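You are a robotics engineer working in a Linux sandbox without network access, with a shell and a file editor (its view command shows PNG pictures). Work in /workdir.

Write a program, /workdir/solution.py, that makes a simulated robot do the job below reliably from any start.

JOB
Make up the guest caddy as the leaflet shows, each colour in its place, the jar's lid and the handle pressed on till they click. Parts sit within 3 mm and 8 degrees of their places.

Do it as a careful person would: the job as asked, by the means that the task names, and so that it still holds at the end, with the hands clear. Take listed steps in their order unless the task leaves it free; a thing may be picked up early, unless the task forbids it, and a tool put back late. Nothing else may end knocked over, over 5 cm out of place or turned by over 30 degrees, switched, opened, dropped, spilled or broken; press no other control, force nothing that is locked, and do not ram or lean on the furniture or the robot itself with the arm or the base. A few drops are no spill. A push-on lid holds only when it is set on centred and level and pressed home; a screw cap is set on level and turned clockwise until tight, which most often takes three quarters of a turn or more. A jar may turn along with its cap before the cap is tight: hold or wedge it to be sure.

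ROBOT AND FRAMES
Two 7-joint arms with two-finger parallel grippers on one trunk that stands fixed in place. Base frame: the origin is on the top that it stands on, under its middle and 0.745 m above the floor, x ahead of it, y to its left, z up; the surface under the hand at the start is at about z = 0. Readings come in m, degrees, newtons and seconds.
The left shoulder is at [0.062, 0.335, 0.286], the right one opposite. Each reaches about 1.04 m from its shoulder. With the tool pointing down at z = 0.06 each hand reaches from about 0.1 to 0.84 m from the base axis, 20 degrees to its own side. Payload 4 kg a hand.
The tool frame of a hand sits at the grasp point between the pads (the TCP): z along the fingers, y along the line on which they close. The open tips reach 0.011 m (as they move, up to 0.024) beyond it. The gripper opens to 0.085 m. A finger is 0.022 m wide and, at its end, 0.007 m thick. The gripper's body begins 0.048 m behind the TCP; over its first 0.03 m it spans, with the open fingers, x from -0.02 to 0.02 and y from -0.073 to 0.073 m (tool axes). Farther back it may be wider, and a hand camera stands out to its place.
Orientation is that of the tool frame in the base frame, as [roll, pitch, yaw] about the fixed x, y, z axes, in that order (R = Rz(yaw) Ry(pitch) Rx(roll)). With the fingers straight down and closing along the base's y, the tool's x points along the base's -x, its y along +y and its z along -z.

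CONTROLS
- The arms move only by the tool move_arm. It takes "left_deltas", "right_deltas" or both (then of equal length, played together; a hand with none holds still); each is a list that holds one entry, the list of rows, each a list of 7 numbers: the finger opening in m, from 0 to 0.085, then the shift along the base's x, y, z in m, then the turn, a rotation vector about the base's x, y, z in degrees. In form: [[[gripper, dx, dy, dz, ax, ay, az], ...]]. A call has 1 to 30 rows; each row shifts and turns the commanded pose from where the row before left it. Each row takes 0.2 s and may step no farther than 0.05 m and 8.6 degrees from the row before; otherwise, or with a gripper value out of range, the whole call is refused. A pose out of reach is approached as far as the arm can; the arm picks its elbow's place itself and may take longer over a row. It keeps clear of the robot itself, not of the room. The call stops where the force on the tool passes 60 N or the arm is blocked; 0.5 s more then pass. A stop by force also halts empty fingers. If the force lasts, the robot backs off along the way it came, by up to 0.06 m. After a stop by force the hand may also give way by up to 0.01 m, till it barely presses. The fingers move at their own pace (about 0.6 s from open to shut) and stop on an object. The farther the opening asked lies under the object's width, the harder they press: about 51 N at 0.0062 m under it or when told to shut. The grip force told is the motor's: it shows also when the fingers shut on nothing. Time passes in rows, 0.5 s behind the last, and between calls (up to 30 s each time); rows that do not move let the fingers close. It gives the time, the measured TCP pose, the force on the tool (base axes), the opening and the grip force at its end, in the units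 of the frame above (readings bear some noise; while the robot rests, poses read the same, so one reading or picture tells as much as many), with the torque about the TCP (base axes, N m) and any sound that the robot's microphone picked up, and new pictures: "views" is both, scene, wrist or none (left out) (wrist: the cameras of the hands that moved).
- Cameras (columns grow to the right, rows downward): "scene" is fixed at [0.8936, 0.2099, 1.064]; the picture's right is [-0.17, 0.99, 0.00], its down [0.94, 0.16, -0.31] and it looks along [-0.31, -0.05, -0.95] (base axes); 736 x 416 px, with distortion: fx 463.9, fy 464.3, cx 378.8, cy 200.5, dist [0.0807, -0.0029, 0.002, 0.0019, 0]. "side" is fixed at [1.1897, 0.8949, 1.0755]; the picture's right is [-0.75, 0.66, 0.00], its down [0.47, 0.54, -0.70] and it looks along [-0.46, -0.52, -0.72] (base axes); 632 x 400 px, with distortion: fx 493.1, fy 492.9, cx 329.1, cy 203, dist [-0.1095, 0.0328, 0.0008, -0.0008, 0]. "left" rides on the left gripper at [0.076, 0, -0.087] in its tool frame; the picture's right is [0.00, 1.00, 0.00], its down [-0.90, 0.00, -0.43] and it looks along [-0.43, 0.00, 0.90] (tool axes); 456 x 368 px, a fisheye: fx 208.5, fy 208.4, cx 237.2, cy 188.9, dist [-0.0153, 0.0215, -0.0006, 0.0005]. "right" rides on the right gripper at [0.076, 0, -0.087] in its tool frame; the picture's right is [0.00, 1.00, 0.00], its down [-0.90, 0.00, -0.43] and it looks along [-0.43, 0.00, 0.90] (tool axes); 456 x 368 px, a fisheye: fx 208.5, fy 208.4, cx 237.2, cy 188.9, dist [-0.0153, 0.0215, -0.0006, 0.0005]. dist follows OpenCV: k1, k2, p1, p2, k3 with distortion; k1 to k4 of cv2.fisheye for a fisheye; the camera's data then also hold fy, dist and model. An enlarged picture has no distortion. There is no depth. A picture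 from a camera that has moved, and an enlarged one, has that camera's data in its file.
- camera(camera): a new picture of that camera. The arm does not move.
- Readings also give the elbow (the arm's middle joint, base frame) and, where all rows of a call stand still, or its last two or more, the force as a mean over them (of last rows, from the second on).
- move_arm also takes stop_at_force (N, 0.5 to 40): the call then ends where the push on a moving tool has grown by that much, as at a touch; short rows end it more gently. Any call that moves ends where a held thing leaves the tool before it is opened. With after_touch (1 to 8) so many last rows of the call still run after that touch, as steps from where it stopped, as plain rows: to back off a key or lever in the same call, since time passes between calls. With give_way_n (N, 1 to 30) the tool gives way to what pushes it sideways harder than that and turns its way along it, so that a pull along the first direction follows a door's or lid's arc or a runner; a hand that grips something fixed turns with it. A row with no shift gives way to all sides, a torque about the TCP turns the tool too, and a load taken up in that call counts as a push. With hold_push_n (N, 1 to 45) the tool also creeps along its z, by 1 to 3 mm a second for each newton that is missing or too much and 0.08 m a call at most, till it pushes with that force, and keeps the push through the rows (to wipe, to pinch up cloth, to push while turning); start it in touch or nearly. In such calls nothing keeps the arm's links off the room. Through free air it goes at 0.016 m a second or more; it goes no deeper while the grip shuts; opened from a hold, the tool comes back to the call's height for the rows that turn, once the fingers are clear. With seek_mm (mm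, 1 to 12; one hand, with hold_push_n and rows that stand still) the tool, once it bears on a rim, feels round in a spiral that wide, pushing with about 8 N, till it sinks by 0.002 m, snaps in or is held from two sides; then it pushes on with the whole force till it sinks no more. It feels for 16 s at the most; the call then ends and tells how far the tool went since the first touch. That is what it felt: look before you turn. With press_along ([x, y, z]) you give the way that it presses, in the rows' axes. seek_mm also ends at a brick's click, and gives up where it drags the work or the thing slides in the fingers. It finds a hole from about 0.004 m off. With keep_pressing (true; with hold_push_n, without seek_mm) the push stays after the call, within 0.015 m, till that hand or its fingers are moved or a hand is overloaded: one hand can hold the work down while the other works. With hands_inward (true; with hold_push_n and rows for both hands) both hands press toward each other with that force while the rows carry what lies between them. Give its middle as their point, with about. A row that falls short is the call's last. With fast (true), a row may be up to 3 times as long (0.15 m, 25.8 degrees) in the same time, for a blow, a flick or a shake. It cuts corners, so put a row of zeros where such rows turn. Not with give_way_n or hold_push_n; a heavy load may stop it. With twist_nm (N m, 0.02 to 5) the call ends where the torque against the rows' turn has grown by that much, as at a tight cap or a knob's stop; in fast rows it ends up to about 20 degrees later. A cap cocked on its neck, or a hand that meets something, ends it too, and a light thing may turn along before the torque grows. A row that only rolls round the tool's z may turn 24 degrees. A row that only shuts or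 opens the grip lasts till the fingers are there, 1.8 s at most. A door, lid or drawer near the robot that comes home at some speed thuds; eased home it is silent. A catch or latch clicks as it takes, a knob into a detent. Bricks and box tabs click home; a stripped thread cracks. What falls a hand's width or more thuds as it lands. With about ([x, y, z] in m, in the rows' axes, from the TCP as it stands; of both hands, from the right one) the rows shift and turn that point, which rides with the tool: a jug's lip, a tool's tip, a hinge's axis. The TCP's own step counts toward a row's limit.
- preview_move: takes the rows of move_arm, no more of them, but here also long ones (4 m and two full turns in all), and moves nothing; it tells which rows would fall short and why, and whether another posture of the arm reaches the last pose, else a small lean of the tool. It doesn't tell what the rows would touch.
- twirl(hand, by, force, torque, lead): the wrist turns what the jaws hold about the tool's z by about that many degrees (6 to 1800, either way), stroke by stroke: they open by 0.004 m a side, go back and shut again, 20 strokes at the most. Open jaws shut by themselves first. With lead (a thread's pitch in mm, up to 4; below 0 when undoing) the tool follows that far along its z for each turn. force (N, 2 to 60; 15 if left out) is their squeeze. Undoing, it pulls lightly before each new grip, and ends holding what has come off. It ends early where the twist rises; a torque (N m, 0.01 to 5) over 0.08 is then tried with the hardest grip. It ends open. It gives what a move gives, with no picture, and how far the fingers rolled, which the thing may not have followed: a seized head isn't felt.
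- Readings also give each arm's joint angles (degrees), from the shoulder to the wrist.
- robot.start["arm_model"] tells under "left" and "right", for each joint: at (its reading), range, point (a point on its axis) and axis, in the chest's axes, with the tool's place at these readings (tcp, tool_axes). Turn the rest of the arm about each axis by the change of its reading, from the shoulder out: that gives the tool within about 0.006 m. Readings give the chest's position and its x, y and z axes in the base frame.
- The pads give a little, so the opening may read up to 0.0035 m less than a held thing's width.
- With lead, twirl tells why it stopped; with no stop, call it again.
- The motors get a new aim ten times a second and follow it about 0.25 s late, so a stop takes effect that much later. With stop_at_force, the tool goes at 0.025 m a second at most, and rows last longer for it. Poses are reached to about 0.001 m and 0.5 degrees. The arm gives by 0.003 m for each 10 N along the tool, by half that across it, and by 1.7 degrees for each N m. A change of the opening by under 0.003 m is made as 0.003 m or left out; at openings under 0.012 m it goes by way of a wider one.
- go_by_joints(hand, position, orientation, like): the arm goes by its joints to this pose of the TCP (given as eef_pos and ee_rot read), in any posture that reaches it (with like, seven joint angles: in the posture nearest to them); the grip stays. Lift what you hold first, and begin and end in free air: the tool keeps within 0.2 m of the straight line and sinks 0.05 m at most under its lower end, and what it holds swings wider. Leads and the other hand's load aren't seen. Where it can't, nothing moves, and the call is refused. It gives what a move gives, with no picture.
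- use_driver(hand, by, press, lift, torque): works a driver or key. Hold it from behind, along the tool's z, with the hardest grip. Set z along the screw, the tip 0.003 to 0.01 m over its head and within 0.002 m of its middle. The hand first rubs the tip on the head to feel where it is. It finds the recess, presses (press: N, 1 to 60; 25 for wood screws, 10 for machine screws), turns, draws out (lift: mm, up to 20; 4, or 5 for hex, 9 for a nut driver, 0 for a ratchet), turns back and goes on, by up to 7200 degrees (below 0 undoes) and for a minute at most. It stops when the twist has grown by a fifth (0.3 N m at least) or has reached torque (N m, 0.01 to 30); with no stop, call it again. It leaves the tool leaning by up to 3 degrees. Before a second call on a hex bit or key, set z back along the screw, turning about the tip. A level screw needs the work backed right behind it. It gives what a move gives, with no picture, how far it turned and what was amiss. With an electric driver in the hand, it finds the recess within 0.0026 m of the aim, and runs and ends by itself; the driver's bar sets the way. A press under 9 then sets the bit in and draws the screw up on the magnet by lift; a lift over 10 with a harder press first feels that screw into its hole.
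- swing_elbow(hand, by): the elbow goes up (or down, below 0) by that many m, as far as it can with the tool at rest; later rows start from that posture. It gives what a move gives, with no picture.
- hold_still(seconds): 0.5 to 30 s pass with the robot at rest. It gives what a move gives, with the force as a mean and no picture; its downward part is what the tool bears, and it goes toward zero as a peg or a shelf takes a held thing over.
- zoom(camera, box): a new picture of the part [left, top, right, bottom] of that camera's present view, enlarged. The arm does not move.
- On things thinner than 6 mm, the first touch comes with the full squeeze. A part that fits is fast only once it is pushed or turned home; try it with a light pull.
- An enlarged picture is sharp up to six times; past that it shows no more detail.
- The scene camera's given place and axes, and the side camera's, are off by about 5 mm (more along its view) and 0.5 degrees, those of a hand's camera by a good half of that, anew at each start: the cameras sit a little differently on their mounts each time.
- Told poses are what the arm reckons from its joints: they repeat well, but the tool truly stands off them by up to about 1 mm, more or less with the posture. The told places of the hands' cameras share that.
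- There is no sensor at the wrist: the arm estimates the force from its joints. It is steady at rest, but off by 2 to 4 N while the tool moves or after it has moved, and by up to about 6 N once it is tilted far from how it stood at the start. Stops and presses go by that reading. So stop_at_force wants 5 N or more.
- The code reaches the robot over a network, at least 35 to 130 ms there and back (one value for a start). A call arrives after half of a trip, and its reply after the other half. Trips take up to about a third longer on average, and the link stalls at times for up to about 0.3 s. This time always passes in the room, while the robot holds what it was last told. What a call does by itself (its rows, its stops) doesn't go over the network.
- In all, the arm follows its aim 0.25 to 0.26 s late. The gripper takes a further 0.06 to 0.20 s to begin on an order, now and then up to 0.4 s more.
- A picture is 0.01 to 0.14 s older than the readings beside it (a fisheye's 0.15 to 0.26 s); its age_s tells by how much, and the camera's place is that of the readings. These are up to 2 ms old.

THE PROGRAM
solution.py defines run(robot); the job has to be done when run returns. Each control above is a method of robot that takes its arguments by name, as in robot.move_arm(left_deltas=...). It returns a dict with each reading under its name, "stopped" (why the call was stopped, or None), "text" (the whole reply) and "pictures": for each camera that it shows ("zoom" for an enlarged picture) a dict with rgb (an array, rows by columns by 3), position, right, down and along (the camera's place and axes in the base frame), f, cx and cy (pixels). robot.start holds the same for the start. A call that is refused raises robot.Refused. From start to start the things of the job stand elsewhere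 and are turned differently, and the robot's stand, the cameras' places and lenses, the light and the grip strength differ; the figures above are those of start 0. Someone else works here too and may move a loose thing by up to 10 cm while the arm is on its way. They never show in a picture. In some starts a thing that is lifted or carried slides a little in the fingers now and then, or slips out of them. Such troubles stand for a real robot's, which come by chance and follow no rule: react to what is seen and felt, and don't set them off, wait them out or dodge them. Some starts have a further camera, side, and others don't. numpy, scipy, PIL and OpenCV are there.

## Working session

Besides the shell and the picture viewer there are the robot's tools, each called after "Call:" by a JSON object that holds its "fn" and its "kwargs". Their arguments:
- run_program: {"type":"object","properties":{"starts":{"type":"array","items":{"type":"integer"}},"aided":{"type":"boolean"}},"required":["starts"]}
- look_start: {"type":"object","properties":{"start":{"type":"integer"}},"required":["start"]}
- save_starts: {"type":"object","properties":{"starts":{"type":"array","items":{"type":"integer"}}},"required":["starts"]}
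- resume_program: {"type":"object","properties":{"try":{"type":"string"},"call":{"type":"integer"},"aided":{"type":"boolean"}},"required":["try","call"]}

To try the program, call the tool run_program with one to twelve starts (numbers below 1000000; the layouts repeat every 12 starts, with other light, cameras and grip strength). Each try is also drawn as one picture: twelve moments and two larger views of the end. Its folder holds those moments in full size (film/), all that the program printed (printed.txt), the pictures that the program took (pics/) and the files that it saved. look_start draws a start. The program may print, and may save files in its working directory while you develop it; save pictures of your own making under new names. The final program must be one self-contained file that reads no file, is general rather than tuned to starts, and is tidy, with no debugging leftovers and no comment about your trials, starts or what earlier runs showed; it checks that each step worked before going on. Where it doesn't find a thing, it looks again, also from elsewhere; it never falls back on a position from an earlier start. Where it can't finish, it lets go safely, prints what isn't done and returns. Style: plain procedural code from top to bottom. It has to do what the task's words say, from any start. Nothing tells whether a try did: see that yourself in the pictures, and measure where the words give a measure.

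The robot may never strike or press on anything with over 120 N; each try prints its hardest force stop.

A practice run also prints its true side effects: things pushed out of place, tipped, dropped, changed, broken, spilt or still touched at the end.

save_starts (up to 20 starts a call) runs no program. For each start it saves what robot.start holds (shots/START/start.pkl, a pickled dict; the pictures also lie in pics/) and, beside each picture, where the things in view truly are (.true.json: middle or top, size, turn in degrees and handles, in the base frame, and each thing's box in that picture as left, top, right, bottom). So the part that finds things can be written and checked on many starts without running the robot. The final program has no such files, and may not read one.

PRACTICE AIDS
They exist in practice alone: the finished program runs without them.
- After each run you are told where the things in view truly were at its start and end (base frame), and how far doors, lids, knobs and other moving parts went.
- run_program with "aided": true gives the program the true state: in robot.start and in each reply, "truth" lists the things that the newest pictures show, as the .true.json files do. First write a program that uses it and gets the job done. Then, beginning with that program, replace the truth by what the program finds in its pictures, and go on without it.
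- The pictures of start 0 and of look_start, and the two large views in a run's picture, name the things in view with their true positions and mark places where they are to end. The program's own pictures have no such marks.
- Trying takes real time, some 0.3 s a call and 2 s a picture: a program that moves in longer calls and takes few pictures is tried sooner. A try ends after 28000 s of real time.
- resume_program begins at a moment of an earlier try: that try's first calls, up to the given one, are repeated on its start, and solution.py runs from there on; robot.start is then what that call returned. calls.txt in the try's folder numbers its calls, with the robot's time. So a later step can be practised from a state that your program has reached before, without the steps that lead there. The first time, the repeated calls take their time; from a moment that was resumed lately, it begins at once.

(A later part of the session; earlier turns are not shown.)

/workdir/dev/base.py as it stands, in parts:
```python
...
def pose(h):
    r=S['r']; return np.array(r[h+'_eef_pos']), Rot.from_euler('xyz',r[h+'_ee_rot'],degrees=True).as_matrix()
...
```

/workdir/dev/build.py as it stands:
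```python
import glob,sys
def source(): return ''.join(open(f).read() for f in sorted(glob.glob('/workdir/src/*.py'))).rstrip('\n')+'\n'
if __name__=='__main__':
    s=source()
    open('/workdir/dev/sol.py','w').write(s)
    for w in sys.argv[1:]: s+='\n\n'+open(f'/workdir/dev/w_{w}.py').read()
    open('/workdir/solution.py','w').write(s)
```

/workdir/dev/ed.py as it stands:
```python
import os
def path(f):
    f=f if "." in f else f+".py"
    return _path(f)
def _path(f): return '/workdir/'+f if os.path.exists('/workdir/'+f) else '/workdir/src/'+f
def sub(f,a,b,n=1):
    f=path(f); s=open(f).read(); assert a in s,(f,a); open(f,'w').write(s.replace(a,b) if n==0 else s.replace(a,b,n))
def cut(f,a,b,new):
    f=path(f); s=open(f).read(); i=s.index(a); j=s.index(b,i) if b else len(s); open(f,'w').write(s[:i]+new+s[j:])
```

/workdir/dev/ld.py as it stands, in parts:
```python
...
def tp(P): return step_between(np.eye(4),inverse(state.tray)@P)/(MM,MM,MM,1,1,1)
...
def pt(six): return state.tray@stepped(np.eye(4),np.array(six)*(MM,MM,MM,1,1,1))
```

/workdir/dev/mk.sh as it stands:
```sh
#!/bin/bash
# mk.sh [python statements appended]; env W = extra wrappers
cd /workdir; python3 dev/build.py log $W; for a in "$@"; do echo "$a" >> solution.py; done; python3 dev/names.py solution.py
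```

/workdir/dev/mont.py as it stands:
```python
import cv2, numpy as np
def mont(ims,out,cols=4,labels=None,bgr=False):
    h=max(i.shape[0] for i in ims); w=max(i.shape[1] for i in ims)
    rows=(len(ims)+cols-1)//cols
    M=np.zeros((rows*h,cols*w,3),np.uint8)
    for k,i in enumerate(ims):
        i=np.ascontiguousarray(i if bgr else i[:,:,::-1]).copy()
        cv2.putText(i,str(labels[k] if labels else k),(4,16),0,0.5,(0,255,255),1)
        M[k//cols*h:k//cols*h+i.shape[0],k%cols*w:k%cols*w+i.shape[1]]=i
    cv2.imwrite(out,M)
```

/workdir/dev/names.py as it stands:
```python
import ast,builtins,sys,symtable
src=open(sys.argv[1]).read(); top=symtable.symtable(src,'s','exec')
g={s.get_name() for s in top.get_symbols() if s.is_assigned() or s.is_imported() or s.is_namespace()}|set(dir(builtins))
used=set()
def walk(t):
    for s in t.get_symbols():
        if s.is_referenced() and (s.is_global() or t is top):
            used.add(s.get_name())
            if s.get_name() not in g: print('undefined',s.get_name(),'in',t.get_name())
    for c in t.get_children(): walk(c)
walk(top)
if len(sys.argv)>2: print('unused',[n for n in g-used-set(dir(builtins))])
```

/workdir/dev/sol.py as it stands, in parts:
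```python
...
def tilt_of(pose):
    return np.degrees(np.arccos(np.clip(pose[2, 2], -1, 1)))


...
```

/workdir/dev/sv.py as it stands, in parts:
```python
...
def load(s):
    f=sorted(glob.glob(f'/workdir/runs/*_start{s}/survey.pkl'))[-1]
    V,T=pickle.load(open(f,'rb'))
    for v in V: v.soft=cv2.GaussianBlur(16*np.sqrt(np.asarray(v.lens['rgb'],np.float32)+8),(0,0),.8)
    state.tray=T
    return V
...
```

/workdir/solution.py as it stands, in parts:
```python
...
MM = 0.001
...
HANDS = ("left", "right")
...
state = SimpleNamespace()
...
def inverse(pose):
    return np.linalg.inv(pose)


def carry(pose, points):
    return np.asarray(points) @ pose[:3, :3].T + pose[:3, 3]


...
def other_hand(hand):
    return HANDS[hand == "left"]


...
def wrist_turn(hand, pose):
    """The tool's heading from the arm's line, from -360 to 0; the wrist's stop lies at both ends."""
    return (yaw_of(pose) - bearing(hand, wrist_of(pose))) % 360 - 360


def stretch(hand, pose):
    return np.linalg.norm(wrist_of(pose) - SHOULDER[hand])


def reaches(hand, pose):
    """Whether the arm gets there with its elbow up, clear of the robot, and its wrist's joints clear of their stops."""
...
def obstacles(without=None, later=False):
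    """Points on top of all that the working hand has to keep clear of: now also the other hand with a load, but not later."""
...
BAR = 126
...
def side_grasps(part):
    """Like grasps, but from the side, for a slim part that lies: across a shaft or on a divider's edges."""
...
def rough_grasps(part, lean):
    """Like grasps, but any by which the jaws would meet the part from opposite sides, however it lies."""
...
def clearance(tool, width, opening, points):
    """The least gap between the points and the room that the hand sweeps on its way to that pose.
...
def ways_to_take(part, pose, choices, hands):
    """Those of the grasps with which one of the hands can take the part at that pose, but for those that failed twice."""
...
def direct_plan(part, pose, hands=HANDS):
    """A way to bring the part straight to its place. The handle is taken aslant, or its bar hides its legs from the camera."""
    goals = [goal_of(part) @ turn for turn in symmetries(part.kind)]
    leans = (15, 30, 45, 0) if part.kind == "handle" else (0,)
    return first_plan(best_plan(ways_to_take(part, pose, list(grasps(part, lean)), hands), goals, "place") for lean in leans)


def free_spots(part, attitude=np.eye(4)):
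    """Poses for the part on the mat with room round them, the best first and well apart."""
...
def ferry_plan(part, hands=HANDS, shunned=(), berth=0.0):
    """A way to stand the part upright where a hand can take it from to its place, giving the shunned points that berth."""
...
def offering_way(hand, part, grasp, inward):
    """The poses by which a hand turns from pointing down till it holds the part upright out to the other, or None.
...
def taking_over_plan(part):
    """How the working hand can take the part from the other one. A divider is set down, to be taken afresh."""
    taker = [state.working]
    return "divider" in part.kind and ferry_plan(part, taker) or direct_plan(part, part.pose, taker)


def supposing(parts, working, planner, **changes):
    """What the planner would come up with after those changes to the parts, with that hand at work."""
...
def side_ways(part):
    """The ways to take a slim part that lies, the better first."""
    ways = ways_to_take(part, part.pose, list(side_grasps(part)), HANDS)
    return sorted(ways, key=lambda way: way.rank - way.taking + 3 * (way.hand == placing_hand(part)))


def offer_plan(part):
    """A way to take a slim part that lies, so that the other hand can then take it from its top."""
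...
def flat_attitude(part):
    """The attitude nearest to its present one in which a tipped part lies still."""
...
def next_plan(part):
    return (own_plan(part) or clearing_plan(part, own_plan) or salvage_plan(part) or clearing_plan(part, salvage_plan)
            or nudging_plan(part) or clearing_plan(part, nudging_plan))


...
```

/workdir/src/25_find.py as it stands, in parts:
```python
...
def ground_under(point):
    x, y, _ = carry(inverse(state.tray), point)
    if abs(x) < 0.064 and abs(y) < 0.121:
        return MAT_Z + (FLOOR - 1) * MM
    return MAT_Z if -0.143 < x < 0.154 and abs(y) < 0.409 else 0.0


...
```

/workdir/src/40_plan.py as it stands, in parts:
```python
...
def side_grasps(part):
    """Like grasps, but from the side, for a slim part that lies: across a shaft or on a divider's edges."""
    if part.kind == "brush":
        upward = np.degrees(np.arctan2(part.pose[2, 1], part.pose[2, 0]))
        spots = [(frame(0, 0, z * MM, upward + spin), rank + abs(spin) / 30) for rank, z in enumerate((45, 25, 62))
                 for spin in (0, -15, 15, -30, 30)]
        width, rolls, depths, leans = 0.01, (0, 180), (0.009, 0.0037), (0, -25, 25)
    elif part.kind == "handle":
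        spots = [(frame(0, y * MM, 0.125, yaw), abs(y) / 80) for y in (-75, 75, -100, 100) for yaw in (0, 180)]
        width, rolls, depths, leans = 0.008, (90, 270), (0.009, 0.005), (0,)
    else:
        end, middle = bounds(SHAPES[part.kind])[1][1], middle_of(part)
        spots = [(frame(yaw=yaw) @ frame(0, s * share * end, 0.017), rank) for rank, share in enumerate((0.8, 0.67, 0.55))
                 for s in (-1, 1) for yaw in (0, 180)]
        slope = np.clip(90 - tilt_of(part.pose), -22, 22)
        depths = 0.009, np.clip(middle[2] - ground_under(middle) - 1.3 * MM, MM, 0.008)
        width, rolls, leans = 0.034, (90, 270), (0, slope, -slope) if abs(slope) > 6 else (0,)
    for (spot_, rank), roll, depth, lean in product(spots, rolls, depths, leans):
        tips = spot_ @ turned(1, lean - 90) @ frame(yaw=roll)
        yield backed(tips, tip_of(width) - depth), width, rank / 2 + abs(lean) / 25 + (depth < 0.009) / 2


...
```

View /workdir/runs/052_start1076/film.png

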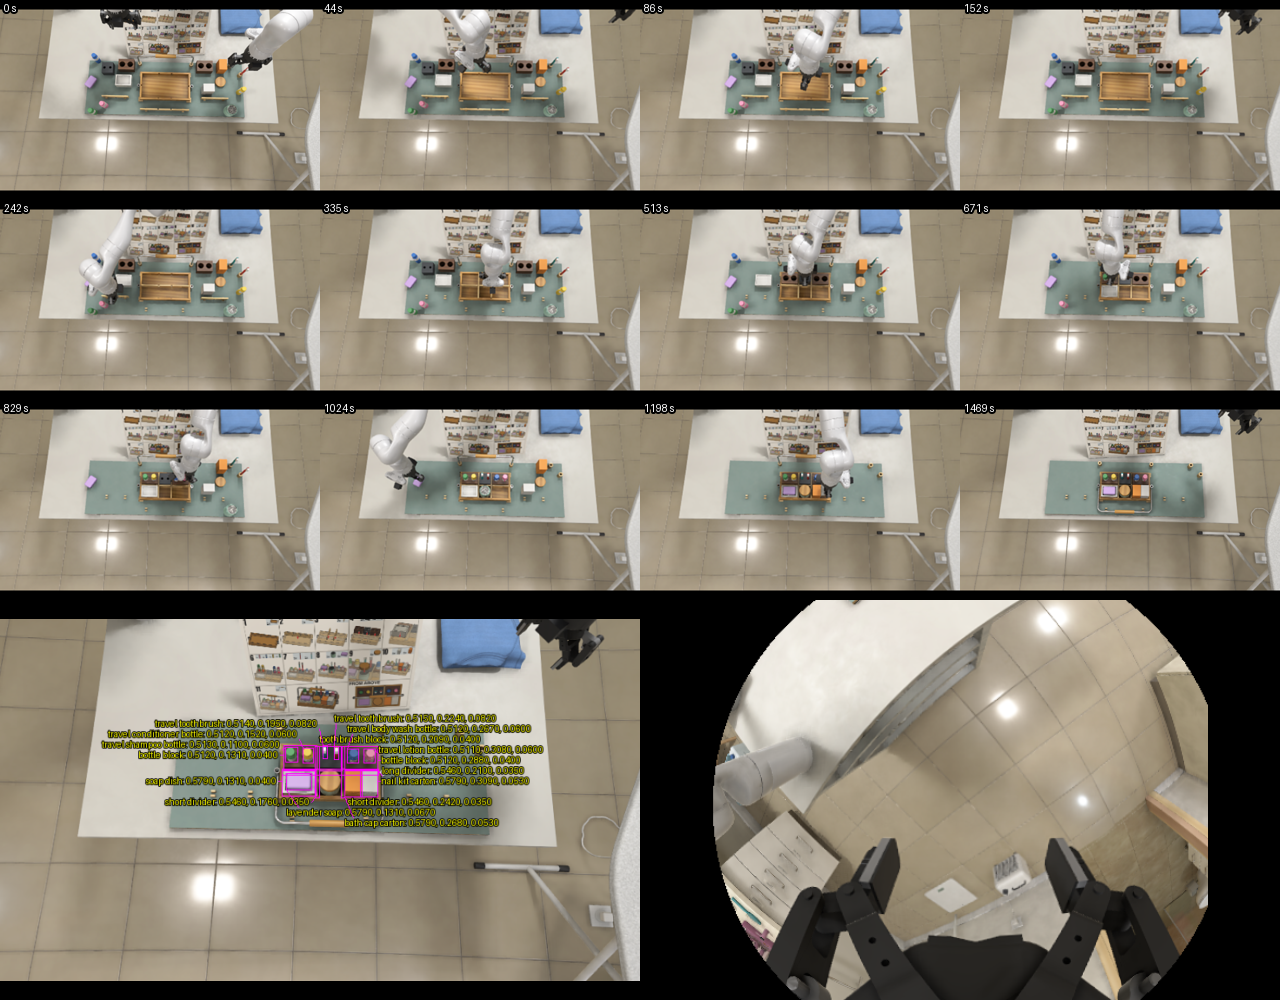

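```bash
cd /workdir/dev; python3 build.py log >/dev/null; cp final_047.py ../solution.py; ls ../runs/052_start1076/*.pkl | tail -8; cat > t62.py <<'EOF'
from ld import *
vars(state).update(pickle.load(open(glob.glob('/workdir/runs/052_start1076/failed_*.pkl')[0],'rb'))); state.now=pickle.load(open('/workdir/runs/052_start1076/first.pkl','rb'))
p=state.parts[-1]
for six in ([7.97,0.52,17.2,0.02,89.44,-0.08],[8.54,-1.05,5.14,0.34,83.39,0.53]):
    p.pose=pt(six); p.failed=[]
    ch=list(side_grasps(p)); pts=obstacles(p)
    for g,w,r in ch:
        T=p.pose@g
        if T[2,2]<-0.6:
            print(tp(T)[:3],[(h,reaches(h,T),round(wrist_turn(h,T)),round(stretch(h,T),3)) for h in HANDS],round(clearance(T,w,w+0.006,pts)*1000,1))
    W=side_ways(p); print('ways',len(W))
    ch=[c for lean in (0,20,40) for c in rough_grasps(p,lean)]; W2=ways_to_take(p,p.pose,ch,HANDS); print('rough',len(ch),len(W2), 'spots',len(free_spots(p,flat_attitude(p))))
    print('offer',offer_plan(p) is not None)
    for way in W[:8]:
        for inward in (90,110,70):
            poses=offering_way(way.hand,p,way.grasp,inward); print(way.hand,way.grasp[:3,3],inward,poses is not None,end='; ')
        print()
EOF
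timeout 300 python3 t62.py
```

```text
../runs/052_start1076/state_11_call520.pkl
../runs/052_start1076/state_12_call548.pkl
../runs/052_start1076/state_13_call580.pkl
../runs/052_start1076/state_14_call612.pkl
../runs/052_start1076/state_15_call675.pkl
../runs/052_start1076/state_16_call714.pkl
../runs/052_start1076/state_17_call751.pkl
../runs/052_start1076/state_18_call801.pkl
[132.73 -74.61  33.95] [('left', np.True_, -252, np.float64(0.648)), ('right', False, -308, np.float64(0.775))] 0.0
[132.69 -74.61  37.95] [('left', np.True_, -252, np.float64(0.649)), ('right', False, -308, np.float64(0.775))] 5.0
[132.73 -74.61  33.95] [('left', np.True_, -72, np.float64(0.648)), ('right', False, -128, np.float64(0.775))] 0.0
[132.69 -74.61  37.95] [('left', np.True_, -72, np.float64(0.649)), ('right', False, -128, np.float64(0.775))] 5.0
[132.9   75.39  33.85] [('left', np.True_, -265, np.float64(0.619)), ('right', False, -315, np.float64(0.874))] -2.0
[132.86  75.39  37.85] [('left', np.True_, -265, np.float64(0.619)), ('right', False, -315, np.float64(0.875))] 5.2
[132.9   75.39  33.85] [('left', np.True_, -85, np.float64(0.619)), ('right', False, -135, np.float64(0.874))] -2.0
[132.86  75.39  37.85] [('left', np.True_, -85, np.float64(0.619)), ('right', False, -135, np.float64(0.875))] 5.2
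[132.7  -99.61  33.96] [('left', np.True_, -250, np.float64(0.656)), ('right', False, -306, np.float64(0.76))] -3.2
[132.66 -99.61  37.96] [('left', np.True_, -250, np.float64(0.657)), ('right', False, -306, np.float64(0.761))] 5.0
[132.7  -99.61  33.96] [('left', np.True_, -70, np.float64(0.656)), ('right', False, -126, np.float64(0.76))] -3.2
[132.66 -99.61  37.96] [('left', np.True_, -70, np.float64(0.657)), ('right', False, -126, np.float64(0.761))] 5.0
[132.92 100.39  33.83] [('left', np.True_, -268, np.float64(0.617)), ('right', False, -317, np.float64(0.892))] -2.8
[132.89 100.39  37.83] [('left', np.True_, -268, np.float64(0.618)), ('right', False, -317, np.float64(0.893))] 5.2
[132.92 100.39  33.83] [('left', np.True_, -88, np.float64(0.617)), ('right', False, -137, np.float64(0.892))] -2.8
[132.89 100.39  37.83] [('left', np.True_, -88, np.float64(0.618)), ('right', False, -137, np.float64(0.893))] 5.2
ways 16
rough 868 711 spots 0
offer False
left [-0.02  0.07  0.12] 90 False; left [-0.02  0.07  0.12] 110 False; left [-0.02  0.07  0.12] 70 False; 
left [-0.02  0.07  0.12] 90 True; left [-0.02  0.07  0.12] 110 True; left [-0.02  0.07  0.12] 70 True; 
left [-0.02  0.1   0.12] 90 False; left [-0.02  0.1   0.12] 110 False; left [-0.02  0.1   0.12] 70 False; 
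left [-0.02  0.1   0.12] 90 True; left [-0.02  0.1   0.12] 110 True; left [-0.02  0.1   0.12] 70 True; 
left [-0.02 -0.07  0.12] 90 False; left [-0.02 -0.07  0.12] 110 False; left [-0.02 -0.07  0.12] 70 False; 
left [-0.02 -0.07  0.12] 90 True; left [-0.02 -0.07  0.12] 110 True; left [-0.02 -0.07  0.12] 70 False; 
left [-0.02 -0.1   0.12] 90 False; left [-0.02 -0.1   0.12] 110 False; left [-0.02 -0.1   0.12] 70 False; 
left [-0.02 -0.1   0.12] 90 True; left [-0.02 -0.1   0.12] 110 True; left [-0.02 -0.1   0.12] 70 False; 
[131.13 -76.    34.17] [('left', np.True_, -250, np.float64(0.618)), ('right', False, -309, np.float64(0.746))] -1.2
[130.67 -76.04  38.15] [('left', np.True_, -250, np.float64(0.618)), ('right', False, -309, np.float64(0.746))] 0.2
[131.13 -76.    34.17] [('left', np.True_, -70, np.float64(0.618)), ('right', False, -129, np.float64(0.746))] -1.2
[130.67 -76.04  38.15] [('left', np.True_, -70, np.float64(0.618)), ('right', False, -129, np.float64(0.746))] 0.2
[130.73  73.99  35.62] [('left', np.True_, -265, np.float64(0.585)), ('right', False, -317, np.float64(0.847))] -0.8
[130.26  73.95  39.6 ] [('left', np.True_, -265, np.float64(0.585)), ('right', False, -317, np.float64(0.847))] 5.5
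[130.73  73.99  35.62] [('left', np.True_, -85, np.float64(0.585)), ('right', False, -137, np.float64(0.847))] -0.8
[130.26  73.95  39.6 ] [('left', np.True_, -85, np.float64(0.585)), ('right', False, -137, np.float64(0.847))] 5.5
[ 131.2  -101.     33.93] [('left', np.True_, -248, np.float64(0.626)), ('right', False, -307, np.float64(0.73))] -2.5
[ 130.74 -101.04   37.91] [('left', np.True_, -248, np.float64(0.626)), ('right', False, -307, np.float64(0.73))] 0.2
[ 131.2  -101.     33.93] [('left', np.True_, -68, np.float64(0.626)), ('right', False, -127, np.float64(0.73))] -2.5
[ 130.74 -101.04   37.91] [('left', np.True_, -68, np.float64(0.626)), ('right', False, -127, np.float64(0.73))] 0.2
[130.66  98.99  35.87] [('left', np.True_, -267, np.float64(0.583)), ('right', False, -318, np.float64(0.866))] -2.5
[130.2   98.95  39.84] [('left', np.True_, -267, np.float64(0.583)), ('right', False, -318, np.float64(0.865))] 5.5
[130.66  98.99  35.87] [('left', np.True_, -87, np.float64(0.583)), ('right', False, -138, np.float64(0.866))] -2.5
[130.2   98.95  39.84] [('left', np.True_, -87, np.float64(0.583)), ('right', False, -138, np.float64(0.865))] 5.5
ways 8
rough 774 748 spots 0
offer False
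left [-0.02  0.07  0.12] 90 False; left [-0.02  0.07  0.12] 110 False; left [-0.02  0.07  0.12] 70 False; 
left [-0.02  0.07  0.12] 90 True; left [-0.02  0.07  0.12] 110 True; left [-0.02  0.07  0.12] 70 True; 
left [-0.02  0.1   0.12] 90 False; left [-0.02  0.1   0.12] 110 False; left [-0.02  0.1   0.12] 70 False; 
left [-0.02  0.1   0.12] 90 True; left [-0.02  0.1   0.12] 110 True; left [-0.02  0.1   0.12] 70 True; 
left [-0.02  0.07  0.12] 90 False; left [-0.02  0.07  0.12] 110 False; left [-0.02  0.07  0.12] 70 False; 
left [-0.02  0.07  0.12] 90 True; left [-0.02  0.07  0.12] 110 True; left [-0.02  0.07  0.12] 70 True; 
left [-0.02  0.1   0.12] 90 False; left [-0.02  0.1   0.12] 110 False; left [-0.02  0.1   0.12] 70 False; 
left [-0.02  0.1   0.12] 90 True; left [-0.02  0.1   0.12] 110 True; left [-0.02  0.1   0.12] 70 True; 
```

```bash
cd /workdir/dev; python3 - <<'EOF'
from ed import *
sub('40_plan','''    """How the working hand can take the part from the other one. A divider is set down, to be taken afresh."""
    taker = [state.working]
    return "divider" in part.kind and ferry_plan(part, taker) or direct_plan(part, part.pose, taker)
''','''    """How the working hand can take the part from the other one. A divider is rather set down, to be taken afresh."""
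    direct = direct_plan(part, part.pose, [state.working])
    return (not direct or "divider" in part.kind) and ferry_plan(part, [state.working]) or direct
''')
EOF
python3 build.py log >/dev/null; cp final_047.py ../solution.py; cat > t63.py <<'EOF'
from ld import *
vars(state).update(pickle.load(open(glob.glob('/workdir/runs/052_start1076/failed_*.pkl')[0],'rb'))); state.now=pickle.load(open('/workdir/runs/052_start1076/first.pkl','rb'))
p=state.parts[-1]
for six in ([7.97,0.52,17.2,0.02,89.44,-0.08],[8.54,-1.05,5.14,0.34,83.39,0.53]):
    p.pose=pt(six); p.failed=[]; t=time.time()
    plan=next_plan(p); print(plan and (plan.purpose,plan.hand,plan.grasp[:3,3],vars(plan).get('inward')),time.time()-t)
    if plan:
        poses=offering_way(plan.hand,p,plan.grasp,plan.inward); ih=inverse(plan.grasp)
        q=supposing([p],other_hand(plan.hand),lambda:taking_over_plan(p),hand=plan.hand,width=plan.width,in_hand=ih,pose=poses[-1]@ih)
        print(q.purpose,q.hand,q.merit,tp(q.goal),tp(q.goal@q.grasp),stretch(q.hand,q.goal@q.grasp))
EOF
timeout 300 python3 t63.py
```

```text
('offer', 'left', array([-0.02,  0.07,  0.12]), 90) 0.44520044326782227
rest right 14.794090368386529 [-122.94   -0.94   -0.16   -0.05   -0.03    0.1 ] [-124.92   -0.83  133.    119.14  119.35   15.69] 0.6304469999368361
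('offer', 'left', array([-0.02,  0.07,  0.12]), 90) 0.39958953857421875
rest right 14.794090368386529 [-122.94   -0.94   -0.16   -0.05   -0.03    0.1 ] [-124.92   -0.83  133.    119.14  119.35   15.69] 0.6304469999368361
```

```bash
cd /workdir; W=stress dev/mk.sh "RATE=0; TRIES=10; ONLY=[0,18]" "_lift9 = lift
def lift(part):
    _lift9(part)
    if part.kind == 'handle' and not _R.n.get('handle') and part.hand:
        goal = state.tray @ frame(0.02, 0, 0.012) @ turned(1, 14) @ inverse(part.in_hand)
        if goal[:3, 0] @ tool_pose(part.hand)[:3, 0] < 0: goal = state.tray @ frame(0.02, 0, 0.012) @ turned(1, 14) @ frame(yaw=180) @ inverse(part.in_hand)
        travel(part.hand, raised(goal, 0.06)); follow(part.hand, [goal]); _drop(part.hand, np.zeros((2, 6))); draw(part.hand, 0.06 * UP)"
```

```text
(no output)
```

Call:
{"fn": "run_program", "kwargs": {"starts": [1087,1088], "aided": true}}

```text
start 1087: the program ran to its end; ended at 316 s after 179 calls; force stops 0; side effects: none; picture: runs/055_start1087/film.png
truly, at the start (base frame, m): long divider middle [0.668, 0.21, 0.029], turned 90.0 degrees; short divider middle [0.605, -0.045, 0.029], turned 90.0 degrees; short divider middle [0.605, 0.465, 0.029], turned 90.0 degrees; bottle block middle [0.437, 0.005, 0.034], turned 90.0 degrees; bottle block middle [0.437, 0.415, 0.034], turned 90.0 degrees; toothbrush block middle [0.602, -0.171, 0.034], turned -110.0 degrees; soap dish middle [0.522, -0.005, 0.034], turned 90.0 degrees; lavender soap middle [0.66, -0.083, 0.023], turned 73.0 degrees; travel shampoo bottle middle [0.52, -0.185, 0.054], turned 163.0 degrees; travel conditioner bottle middle [0.555, 0.579, 0.054], turned 122.0 degrees; travel body wash bottle middle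 [0.479, -0.119, 0.054], turned 125.0 degrees; travel lotion bottle middle [0.525, -0.095, 0.054], turned 90.0 degrees; travel toothbrush middle [0.428, 0.554, 0.076], turned 90.0 degrees; travel toothbrush middle [0.478, 0.602, 0.076], turned 90.0 degrees; bath cap carton middle [0.516, 0.402, 0.047], turned 130.0 degrees; nail kit carton middle [0.671, 0.527, 0.047], turned -114.0 degrees
truly, at the end (base frame, m): long divider middle [0.546, 0.209, 0.035], turned 90.0 degrees; short divider middle [0.605, -0.045, 0.029], turned 90.0 degrees; short divider middle [0.605, 0.465, 0.029], turned 90.0 degrees; bottle block middle [0.437, 0.005, 0.034], turned 90.0 degrees; bottle block middle [0.437, 0.415, 0.034], turned 90.0 degrees; toothbrush block middle [0.602, -0.171, 0.034], turned -110.0 degrees; soap dish middle [0.522, -0.005, 0.034], turned 90.0 degrees; lavender soap middle [0.66, -0.083, 0.023], turned 73.0 degrees; travel shampoo bottle middle [0.52, -0.185, 0.054], turned 163.0 degrees; travel conditioner bottle middle [0.555, 0.579, 0.054], turned 122.0 degrees; travel body wash bottle middle [0.479, -0.119, 0.054], turned 125.0 degrees; travel lotion bottle middle [0.525, -0.095, 0.054], turned 90.0 degrees; travel toothbrush middle [0.428, 0.554, 0.076], turned 90.0 degrees; travel toothbrush middle [0.478, 0.602, 0.076], turned 90.0 degrees; bath cap carton middle [0.516, 0.402, 0.047], turned 130.0 degrees; nail kit carton middle [0.671, 0.527, 0.047], turned -114.0 degrees

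start 1088: the program ran to its end; ended at 300 s after 176 calls; force stops 0; side effects: none; picture: runs/055_start1088/film.png
truly, at the start (base frame, m): long divider middle [0.668, 0.21, 0.029], turned 90.0 degrees; short divider middle [0.605, -0.045, 0.029], turned 90.0 degrees; short divider middle [0.605, 0.465, 0.029], turned 90.0 degrees; bottle block middle [0.437, 0.005, 0.034], turned 90.0 degrees; bottle block middle [0.437, 0.415, 0.034], turned 90.0 degrees; toothbrush block middle [0.457, -0.091, 0.034], turned -88.0 degrees; soap dish middle [0.522, -0.005, 0.034], turned 90.0 degrees; lavender soap middle [0.528, -0.18, 0.023], turned 149.0 degrees; travel shampoo bottle middle [0.687, -0.146, 0.054], turned -48.0 degrees; travel conditioner bottle middle [0.566, 0.595, 0.054], turned -85.0 degrees; travel body wash bottle middle [0.408, -0.153, 0.054], turned 125.0 degrees; travel lotion bottle middle [0.652, -0.095, 0.054], turned 178.0 degrees; travel toothbrush middle [0.428, 0.554, 0.076], turned 90.0 degrees; travel toothbrush middle [0.478, 0.602, 0.076], turned 90.0 degrees; bath cap carton middle [0.437, 0.502, 0.047], turned 90.0 degrees; nail kit carton middle [0.56, 0.429, 0.047], turned -179.0 degrees
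truly, at the end (base frame, m): long divider middle [0.545, 0.209, 0.035], turned 90.0 degrees; short divider middle [0.605, -0.045, 0.029], turned 90.0 degrees; short divider middle [0.605, 0.465, 0.029], turned 90.0 degrees; bottle block middle [0.437, 0.005, 0.034], turned 90.0 degrees; bottle block middle [0.437, 0.415, 0.034], turned 90.0 degrees; toothbrush block middle [0.457, -0.091, 0.034], turned -88.0 degrees; soap dish middle [0.522, -0.005, 0.034], turned 90.0 degrees; lavender soap middle [0.528, -0.18, 0.023], turned 149.0 degrees; travel shampoo bottle middle [0.687, -0.146, 0.054], turned -48.0 degrees; travel conditioner bottle middle [0.566, 0.595, 0.054], turned -85.0 degrees; travel body wash bottle middle [0.408, -0.153, 0.054], turned 125.0 degrees; travel lotion bottle middle [0.652, -0.095, 0.054], turned 178.0 degrees; travel toothbrush middle [0.428, 0.554, 0.076], turned 90.0 degrees; travel toothbrush middle [0.478, 0.602, 0.076], turned 90.0 degrees; bath cap carton middle [0.437, 0.502, 0.047], turned 90.0 degrees; nail kit carton middle [0.56, 0.429, 0.047], turned -179.0 degrees
```

```bash
cd /workdir; cp dev/final_047.py solution.py; for r in runs/055_*; do echo $r; grep "find_again\|put \|plan \|LOST\|TRUE\|PLACE\|FAILED\|STEP\|DROP\|bound" $r/log.txt | cut -c1-170 | head -40; done
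```

```text
runs/055_start1087
[74] STEP long divider t 111.6 real 180
[74] plan long divider place left 0.006 0.019 14.908
[102] put long divider short 0.3415 slide 0.0 off [ 0.41 -0.68  0.34  0.29 -0.15  0.19] [-1.7, -1.5, 3.3]
[126] PLACE long divider True [-0.1  -0.41  0.09] in tray [-0.1  -0.41  6.09]
[126] STEP handle t 228.0 real 307
[126] plan handle place left 0.018 0.031 15.7267
[148] DROP handle
[159] put handle short 5.6041 slide 0.0 off [-0.44 -0.81  5.6   0.09 -0.46  0.12] [-1.2, -0.8, 0.5]
[176] PLACE handle True [ 0.65 -0.46  5.54] in tray [ 0.65 -0.46 13.54]
runs/055_start1088
[74] STEP long divider t 108.6 real 177
[74] plan long divider place left 0.006 0.019 14.9074
[102] put long divider short -0.1181 slide 0.0 off [ 0.31 -0.45 -0.12  0.05 -0.35  0.05] [-2.4, -0.4, 2.0]
[124] PLACE long divider True [ 0.01 -0.13  0.12] in tray [ 0.01 -0.13  6.12]
[124] STEP handle t 218.3 real 298
[124] plan handle place left 0.018 0.031 15.7252
[146] DROP handle
[157] put handle short 1.473 slide 0.0 off [-0.19 -0.25  1.47  0.16 -0.25 -0.  ] [-1.3, 1.6, -0.6]
[173] PLACE handle True [0.33 0.24 1.53] in tray [0.33 0.24 9.53]
```

```bash
cd /workdir; W=stress dev/mk.sh "RATE=0; TRIES=10; ONLY=[0,18]" "_lift9 = lift
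def lift(part):
    _lift9(part)
    if part.kind == 'handle' and not _R.n.get('handle') and part.hand:
        _R.n['handle'] = 1
        goal = state.tray @ frame(0.018, 0, 0.006) @ turned(1, 14) @ inverse(part.in_hand)
        if goal[:3, 0] @ tool_pose(part.hand)[:3, 0] < 0: goal = state.tray @ frame(0.018, 0, 0.006) @ turned(1, 14) @ frame(yaw=180) @ inverse(part.in_hand)
        travel(part.hand, raised(goal, 0.06)); follow(part.hand, [goal]); set_opening(part.hand, 0.08); draw(part.hand, 0.06 * UP); pause(part.hand); note('DROP')"
```

```text
(no output)
```

Call:
{"fn": "run_program", "kwargs": {"starts": [1089,1090], "aided": true}}

```text
start 1089: the program ran to its end; ended at 528 s after 272 calls; force stops 0; side effects: none; picture: runs/056_start1089/film.png
truly, at the start (base frame, m): long divider middle [0.668, 0.21, 0.029], turned 90.0 degrees; short divider middle [0.605, -0.045, 0.029], turned 90.0 degrees; short divider middle [0.605, 0.465, 0.029], turned 90.0 degrees; bottle block middle [0.437, 0.005, 0.034], turned 90.0 degrees; bottle block middle [0.437, 0.415, 0.034], turned 90.0 degrees; toothbrush block middle [0.46, -0.09, 0.034], turned -1.0 degrees; soap dish middle [0.522, -0.005, 0.034], turned 90.0 degrees; lavender soap middle [0.67, -0.085, 0.023], turned -88.0 degrees; travel shampoo bottle middle [0.513, -0.171, 0.054], turned 9.0 degrees; travel conditioner bottle middle [0.619, 0.601, 0.054], turned -84.0 degrees; travel body wash bottle middle [0.362, -0.166, 0.014], turned -88.0 degrees; travel lotion bottle middle [0.613, -0.147, 0.054], turned -30.0 degrees; travel toothbrush middle [0.428, 0.554, 0.076], turned 90.0 degrees; travel toothbrush middle [0.478, 0.602, 0.076], turned 90.0 degrees; bath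 cap carton middle [0.65, 0.538, 0.047], turned 171.0 degrees; nail kit carton middle [0.665, 0.388, 0.047], turned 92.0 degrees
truly, at the end (base frame, m): long divider middle [0.545, 0.21, 0.035], turned 90.0 degrees; short divider middle [0.605, -0.045, 0.029], turned 90.0 degrees; short divider middle [0.605, 0.465, 0.029], turned 90.0 degrees; bottle block middle [0.437, 0.005, 0.034], turned 90.0 degrees; bottle block middle [0.437, 0.415, 0.034], turned 90.0 degrees; toothbrush block middle [0.46, -0.09, 0.034], turned -1.0 degrees; soap dish middle [0.522, -0.005, 0.034], turned 90.0 degrees; lavender soap middle [0.67, -0.085, 0.023], turned -88.0 degrees; travel shampoo bottle middle [0.513, -0.171, 0.054], turned 9.0 degrees; travel conditioner bottle middle [0.619, 0.601, 0.054], turned -84.0 degrees; travel body wash bottle middle [0.362, -0.166, 0.014], turned -88.0 degrees; travel lotion bottle middle [0.613, -0.147, 0.054], turned -30.0 degrees; travel toothbrush middle [0.428, 0.554, 0.076], turned 90.0 degrees; travel toothbrush middle [0.478, 0.602, 0.076], turned 90.0 degrees; bath cap carton middle [0.65, 0.538, 0.047], turned 171.0 degrees; nail kit carton middle [0.665, 0.388, 0.047], turned 92.0 degrees

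start 1090: the program ran to its end; ended at 487 s after 211 calls; force stops 0; side effects: none; picture: runs/056_start1090/film.png
truly, at the start (base frame, m): long divider middle [0.668, 0.21, 0.029], turned 90.0 degrees; short divider middle [0.605, -0.045, 0.029], turned 90.0 degrees; short divider middle [0.605, 0.465, 0.029], turned 90.0 degrees; bottle block middle [0.437, 0.005, 0.034], turned 90.0 degrees; bottle block middle [0.437, 0.415, 0.034], turned 90.0 degrees; toothbrush block middle [0.437, -0.095, 0.034], turned 90.0 degrees; soap dish middle [0.522, -0.005, 0.034], turned 90.0 degrees; lavender soap middle [0.687, -0.092, 0.023], turned 106.0 degrees; travel shampoo bottle middle [0.553, -0.162, 0.054], turned -78.0 degrees; travel conditioner bottle middle [0.681, 0.546, 0.054], turned -112.0 degrees; travel body wash bottle middle [0.437, -0.172, 0.054], turned 90.0 degrees; travel lotion bottle middle [0.525, -0.095, 0.054], turned 90.0 degrees; travel toothbrush middle [0.428, 0.554, 0.076], turned 90.0 degrees; travel toothbrush middle [0.478, 0.602, 0.076], turned 90.0 degrees; bath cap carton middle [0.437, 0.502, 0.047], turned 90.0 degrees; nail kit carton middle [0.522, 0.406, 0.047], turned 90.0 degrees
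truly, at the end (base frame, m): long divider middle [0.545, 0.209, 0.035], turned 90.0 degrees; short divider middle [0.605, -0.045, 0.029], turned 90.0 degrees; short divider middle [0.605, 0.465, 0.029], turned 90.0 degrees; bottle block middle [0.437, 0.005, 0.034], turned 90.0 degrees; bottle block middle [0.437, 0.415, 0.034], turned 90.0 degrees; toothbrush block middle [0.437, -0.095, 0.034], turned 90.0 degrees; soap dish middle [0.522, -0.005, 0.034], turned 90.0 degrees; lavender soap middle [0.687, -0.092, 0.023], turned 106.0 degrees; travel shampoo bottle middle [0.553, -0.162, 0.054], turned -78.0 degrees; travel conditioner bottle middle [0.681, 0.546, 0.054], turned -112.0 degrees; travel body wash bottle middle [0.437, -0.172, 0.054], turned 90.0 degrees; travel lotion bottle middle [0.525, -0.095, 0.054], turned 90.0 degrees; travel toothbrush middle [0.428, 0.554, 0.076], turned 90.0 degrees; travel toothbrush middle [0.478, 0.602, 0.076], turned 90.0 degrees; bath cap carton middle [0.437, 0.502, 0.047], turned 90.0 degrees; nail kit carton middle [0.522, 0.406, 0.047], turned 90.0 degrees
FAILED there is no way to take the handle
```

```bash
cd /workdir; cp dev/final_047.py solution.py; for r in runs/056_*; do echo $r; grep "find_again\|put \|plan \|LOST\|TRUE\|PLACE\|FAILED\|STEP\|DROP\|bound" $r/log.txt | cut -c1-170 | head -40; done
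```

```text
runs/056_start1089
[81] STEP long divider t 121.7 real 256
[81] plan long divider place left 0.006 0.019 14.9211
[105] put long divider short -0.4474 slide 0.0 off [ 0.02 -0.27 -0.45  0.23  0.18 -0.22] [0.1, -1.1, 2.6]
[130] PLACE long divider True [-0.88 -0.45 -0.06] in tray [-0.88 -0.45  5.94]
[130] STEP handle t 259.2 real 392
[130] plan handle place left 0.018 0.031 15.7275
[148] DROP
[148] LOST handle [17.79 -0.33 65.35 -0.33 13.91  0.06]
[166] find_again handle 0.7273 [27.12 -4.44 20.29 -0.45 97.21  2.39]
[166] plan handle offer left 0.008 0.014 5.1356
[191] plan over ('rest', np.float64(14.781774344046234), array([-0.  ,  0.  ,  0.13]))
[195] plan over ('rest', np.float64(14.736656632196754), array([-0.  ,  0.  ,  0.13]))
[220] put handle short -2.6421 slide 0.0 off [ 0.52 -0.58 -2.64  0.03  0.21  0.16] [-0.9, -0.1, 0.3]
[224] plan handle place left 0.018 0.031 15.2254
[250] put handle short 4.1512 slide 0.0 off [-0.16  0.09  4.15 -0.08 -0.04 -0.02] [0.2, -1.3, -0.5]
[268] PLACE handle True [0.25 0.11 4.03] in tray [ 0.25  0.1  12.03]
runs/056_start1090
[74] STEP long divider t 111.3 real 204
[74] plan long divider place left 0.006 0.019 14.9071
[97] put long divider short -0.6841 slide 0.0 off [ 0.27 -0.34 -0.68  0.33 -0.1   0.06] [-1.2, 0.3, 3.1]
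[121] PLACE long divider True [-0.07 -0.68  0.43] in tray [-0.07 -0.68  6.43]
[121] STEP handle t 226.1 real 346
[121] plan handle place left 0.018 0.031 15.7269
[141] DROP
[141] LOST handle [17.13  1.12 65.45  0.31 14.1  -0.09]
[159] find_again handle 0.7649 [ 32.33   0.98  31.58  -0.51 105.86  -0.8 ]
[175] find_again handle 0.7692 [28.35  1.47 20.87 -1.08 96.66 -1.77]
[192] find_again handle 0.7195 [ 31.31   0.12  31.81  -0.57 105.8   -0.2 ]
[208] find_again handle 0.7026 [ 28.68   0.56  23.26  -0.97 100.01  -0.97]
[208] FAILED handle there is no way to take the handle
```

```bash
cd /workdir/dev; python3 build.py log >/dev/null; cp final_047.py ../solution.py; cat > t64.py <<'EOF'
from ld import *
vars(state).update(pickle.load(open(glob.glob('/workdir/runs/056_start1090/failed_*.pkl')[0],'rb'))); state.now=pickle.load(open('/workdir/runs/056_start1090/first.pkl','rb'))
p=state.parts[-1]
for six in ([32.33,0.98,31.58,-0.51,105.86,-0.8],[28.35,1.47,20.87,-1.08,96.66,-1.77],[28.68,0.56,23.26,-0.97,100.01,-0.97]):
    p.pose=pt(six); p.failed=[]
    print('bar',carry(inverse(state.tray)@p.pose,(0,0,BAR*MM))*1000, 'ground',ground_under(carry(p.pose,(0,0,BAR*MM))))
    ch=list(side_grasps(p)); pts=obstacles(p)
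    for g,w,r in ch[:8]:
        T=p.pose@g
        if T[2,2]<-0.6:
            print(tp(T)[:3],[(h,bool(reaches(h,T)),round(wrist_turn(h,T)),round(float(stretch(h,T)),3)) for h in HANDS[:1]],round(clearance(T,w,w+0.006,pts)*1000,1))
    W=side_ways(p); print('ways',len(W)); plan=next_plan(p); print(plan and plan.purpose)
EOF
timeout 300 python3 t64.py; sed -n '/^def ground_under/,/^def table/p' ../src/25_find.py; ls ../runs/056_start1090/pics | tail -5
```

```text
bar [153.53   0.35  -2.85] ground 0.012
[156.71 -74.43  13.37] [('left', False, -255, 0.75)] -33.9
[157.81 -74.37  17.22] [('left', False, -255, 0.751)] -18.5
[156.71 -74.43  13.37] [('left', False, -75, 0.75)] -33.9
[157.81 -74.37  17.22] [('left', False, -75, 0.751)] -18.5
ways 0
None
bar [153.49   0.29   6.26] ground 0.012
[153.87 -74.18  24.1 ] [('left', True, -255, 0.7)] 0.8
[154.34 -74.06  28.07] [('left', True, -255, 0.701)] 5.3
[153.87 -74.18  24.1 ] [('left', True, -75, 0.7)] 0.8
[154.34 -74.06  28.07] [('left', True, -75, 0.701)] 5.3
ways 0
None
bar [152.76   0.33   1.35] ground 0.012
[154.6  -74.33  18.33] [('left', False, -255, 0.718)] -19.4
[155.3  -74.25  22.27] [('left', False, -255, 0.719)] -3.6
[154.6  -74.33  18.33] [('left', False, -75, 0.718)] -19.4
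[155.3  -74.25  22.27] [('left', False, -75, 0.719)] -3.6
ways 0
None
def ground_under(point):
    x, y, _ = carry(inverse(state.tray), point)
    if abs(x) < 0.064 and abs(y) < 0.121:
        return MAT_Z + (FLOOR - 1) * MM
    return MAT_Z if -0.143 < x < 0.154 and abs(y) < 0.409 else 0.0


def table_frame():
236_zoom.png
240_zoom.json
240_zoom.png
244_zoom.json
244_zoom.png
```

```bash
cd /workdir; python3 - <<'EOF'
import glob,cv2,sys
sys.path.insert(0,'dev')
from mont import mont
fs=sorted(glob.glob('runs/056_start1090/pics/*.png'))[-5:]
ims=[cv2.resize(cv2.imread(f),(456,456)) for f in fs]
mont(ims,'dev/a.png',3,[f[-12:] for f in fs],bgr=True)
EOF
```

```text
(no output)
```

View /workdir/dev/a.png

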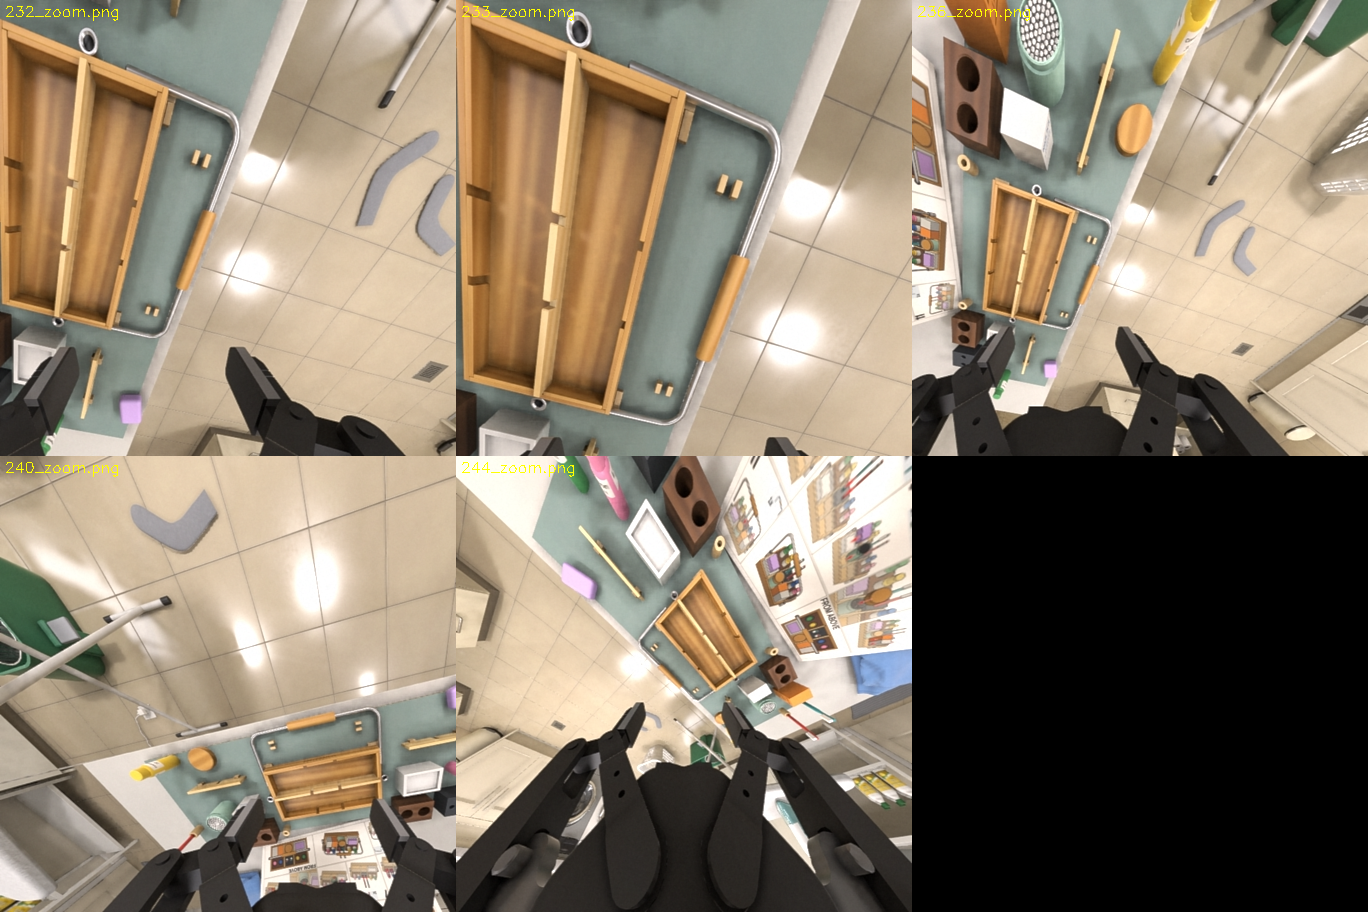

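```bash
cd /workdir/dev; python3 - <<'EOF'
from ed import *
sub('40_plan','''        width, rolls, depths, leans = 0.008, (90, 270), (0.009, 0.005), (0,)
''','''        slope = np.clip(90 - tilt_of(part.pose), -22, 22)
        width, rolls, depths, leans = 0.008, (90, 270), (0.009, 0.005), (0, slope, -slope) if abs(slope) > 4 else (0,)
''')
EOF
python3 build.py log >/dev/null; timeout 300 python3 t64.py | grep -v "^\["; timeout 200 python3 t63.py; sed -n '/^def side_grasps/,/^def upper/p' ../src/40_plan.py
```

```text
bar [153.53   0.35  -2.85] ground 0.012
ways 0
None
bar [153.49   0.29   6.26] ground 0.012
ways 12
offer
bar [152.76   0.33   1.35] ground 0.012
ways 0
None
('offer', 'left', array([-0.02,  0.07,  0.12]), 90) 0.24585437774658203
rest right 14.794090368386529 [-122.94   -0.94   -0.16   -0.05   -0.03    0.1 ] [-124.92   -0.83  133.    119.14  119.35   15.69] 0.6304469999368361
('offer', 'left', array([-0.02,  0.07,  0.12]), 90) 0.3001556396484375
rest right 14.794090368386529 [-122.94   -0.94   -0.16   -0.05   -0.03    0.1 ] [-124.92   -0.83  133.    119.14  119.35   15.69] 0.6304469999368361
def side_grasps(part):
    """Like grasps, but from the side, for a slim part that lies: across a shaft or on a divider's edges."""
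    if part.kind == "brush":
        upward = np.degrees(np.arctan2(part.pose[2, 1], part.pose[2, 0]))
        spots = [(frame(0, 0, z * MM, upward + spin), rank + abs(spin) / 30) for rank, z in enumerate((45, 25, 62))
                 for spin in (0, -15, 15, -30, 30)]
        width, rolls, depths, leans = 0.01, (0, 180), (0.009, 0.0037), (0, -25, 25)
    elif part.kind == "handle":
        spots = [(frame(0, y * MM, 0.125, yaw), abs(y) / 80) for y in (-75, 75, -100, 100) for yaw in (0, 180)]
        slope = np.clip(90 - tilt_of(part.pose), -22, 22)
        width, rolls, depths, leans = 0.008, (90, 270), (0.009, 0.005), (0, slope, -slope) if abs(slope) > 4 else (0,)
    else:
        end, middle = bounds(SHAPES[part.kind])[1][1], middle_of(part)
        spots = [(frame(yaw=yaw) @ frame(0, s * share * end, 0.017), rank) for rank, share in enumerate((0.8, 0.67, 0.55))
                 for s in (-1, 1) for yaw in (0, 180)]
        slope = np.clip(90 - tilt_of(part.pose), -22, 22)
        depths = 0.009, np.clip(middle[2] - ground_under(middle) - 1.3 * MM, MM, 0.008)
        width, rolls, leans = 0.034, (90, 270), (0, slope, -slope) if abs(slope) > 6 else (0,)
    for (spot_, rank), roll, depth, lean in product(spots, rolls, depths, leans):
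        tips = spot_ @ turned(1, lean - 90) @ frame(yaw=roll)
        yield backed(tips, tip_of(width) - depth), width, rank / 2 + abs(lean) / 25 + (depth < 0.009) / 2


def upper_faces(part):
```

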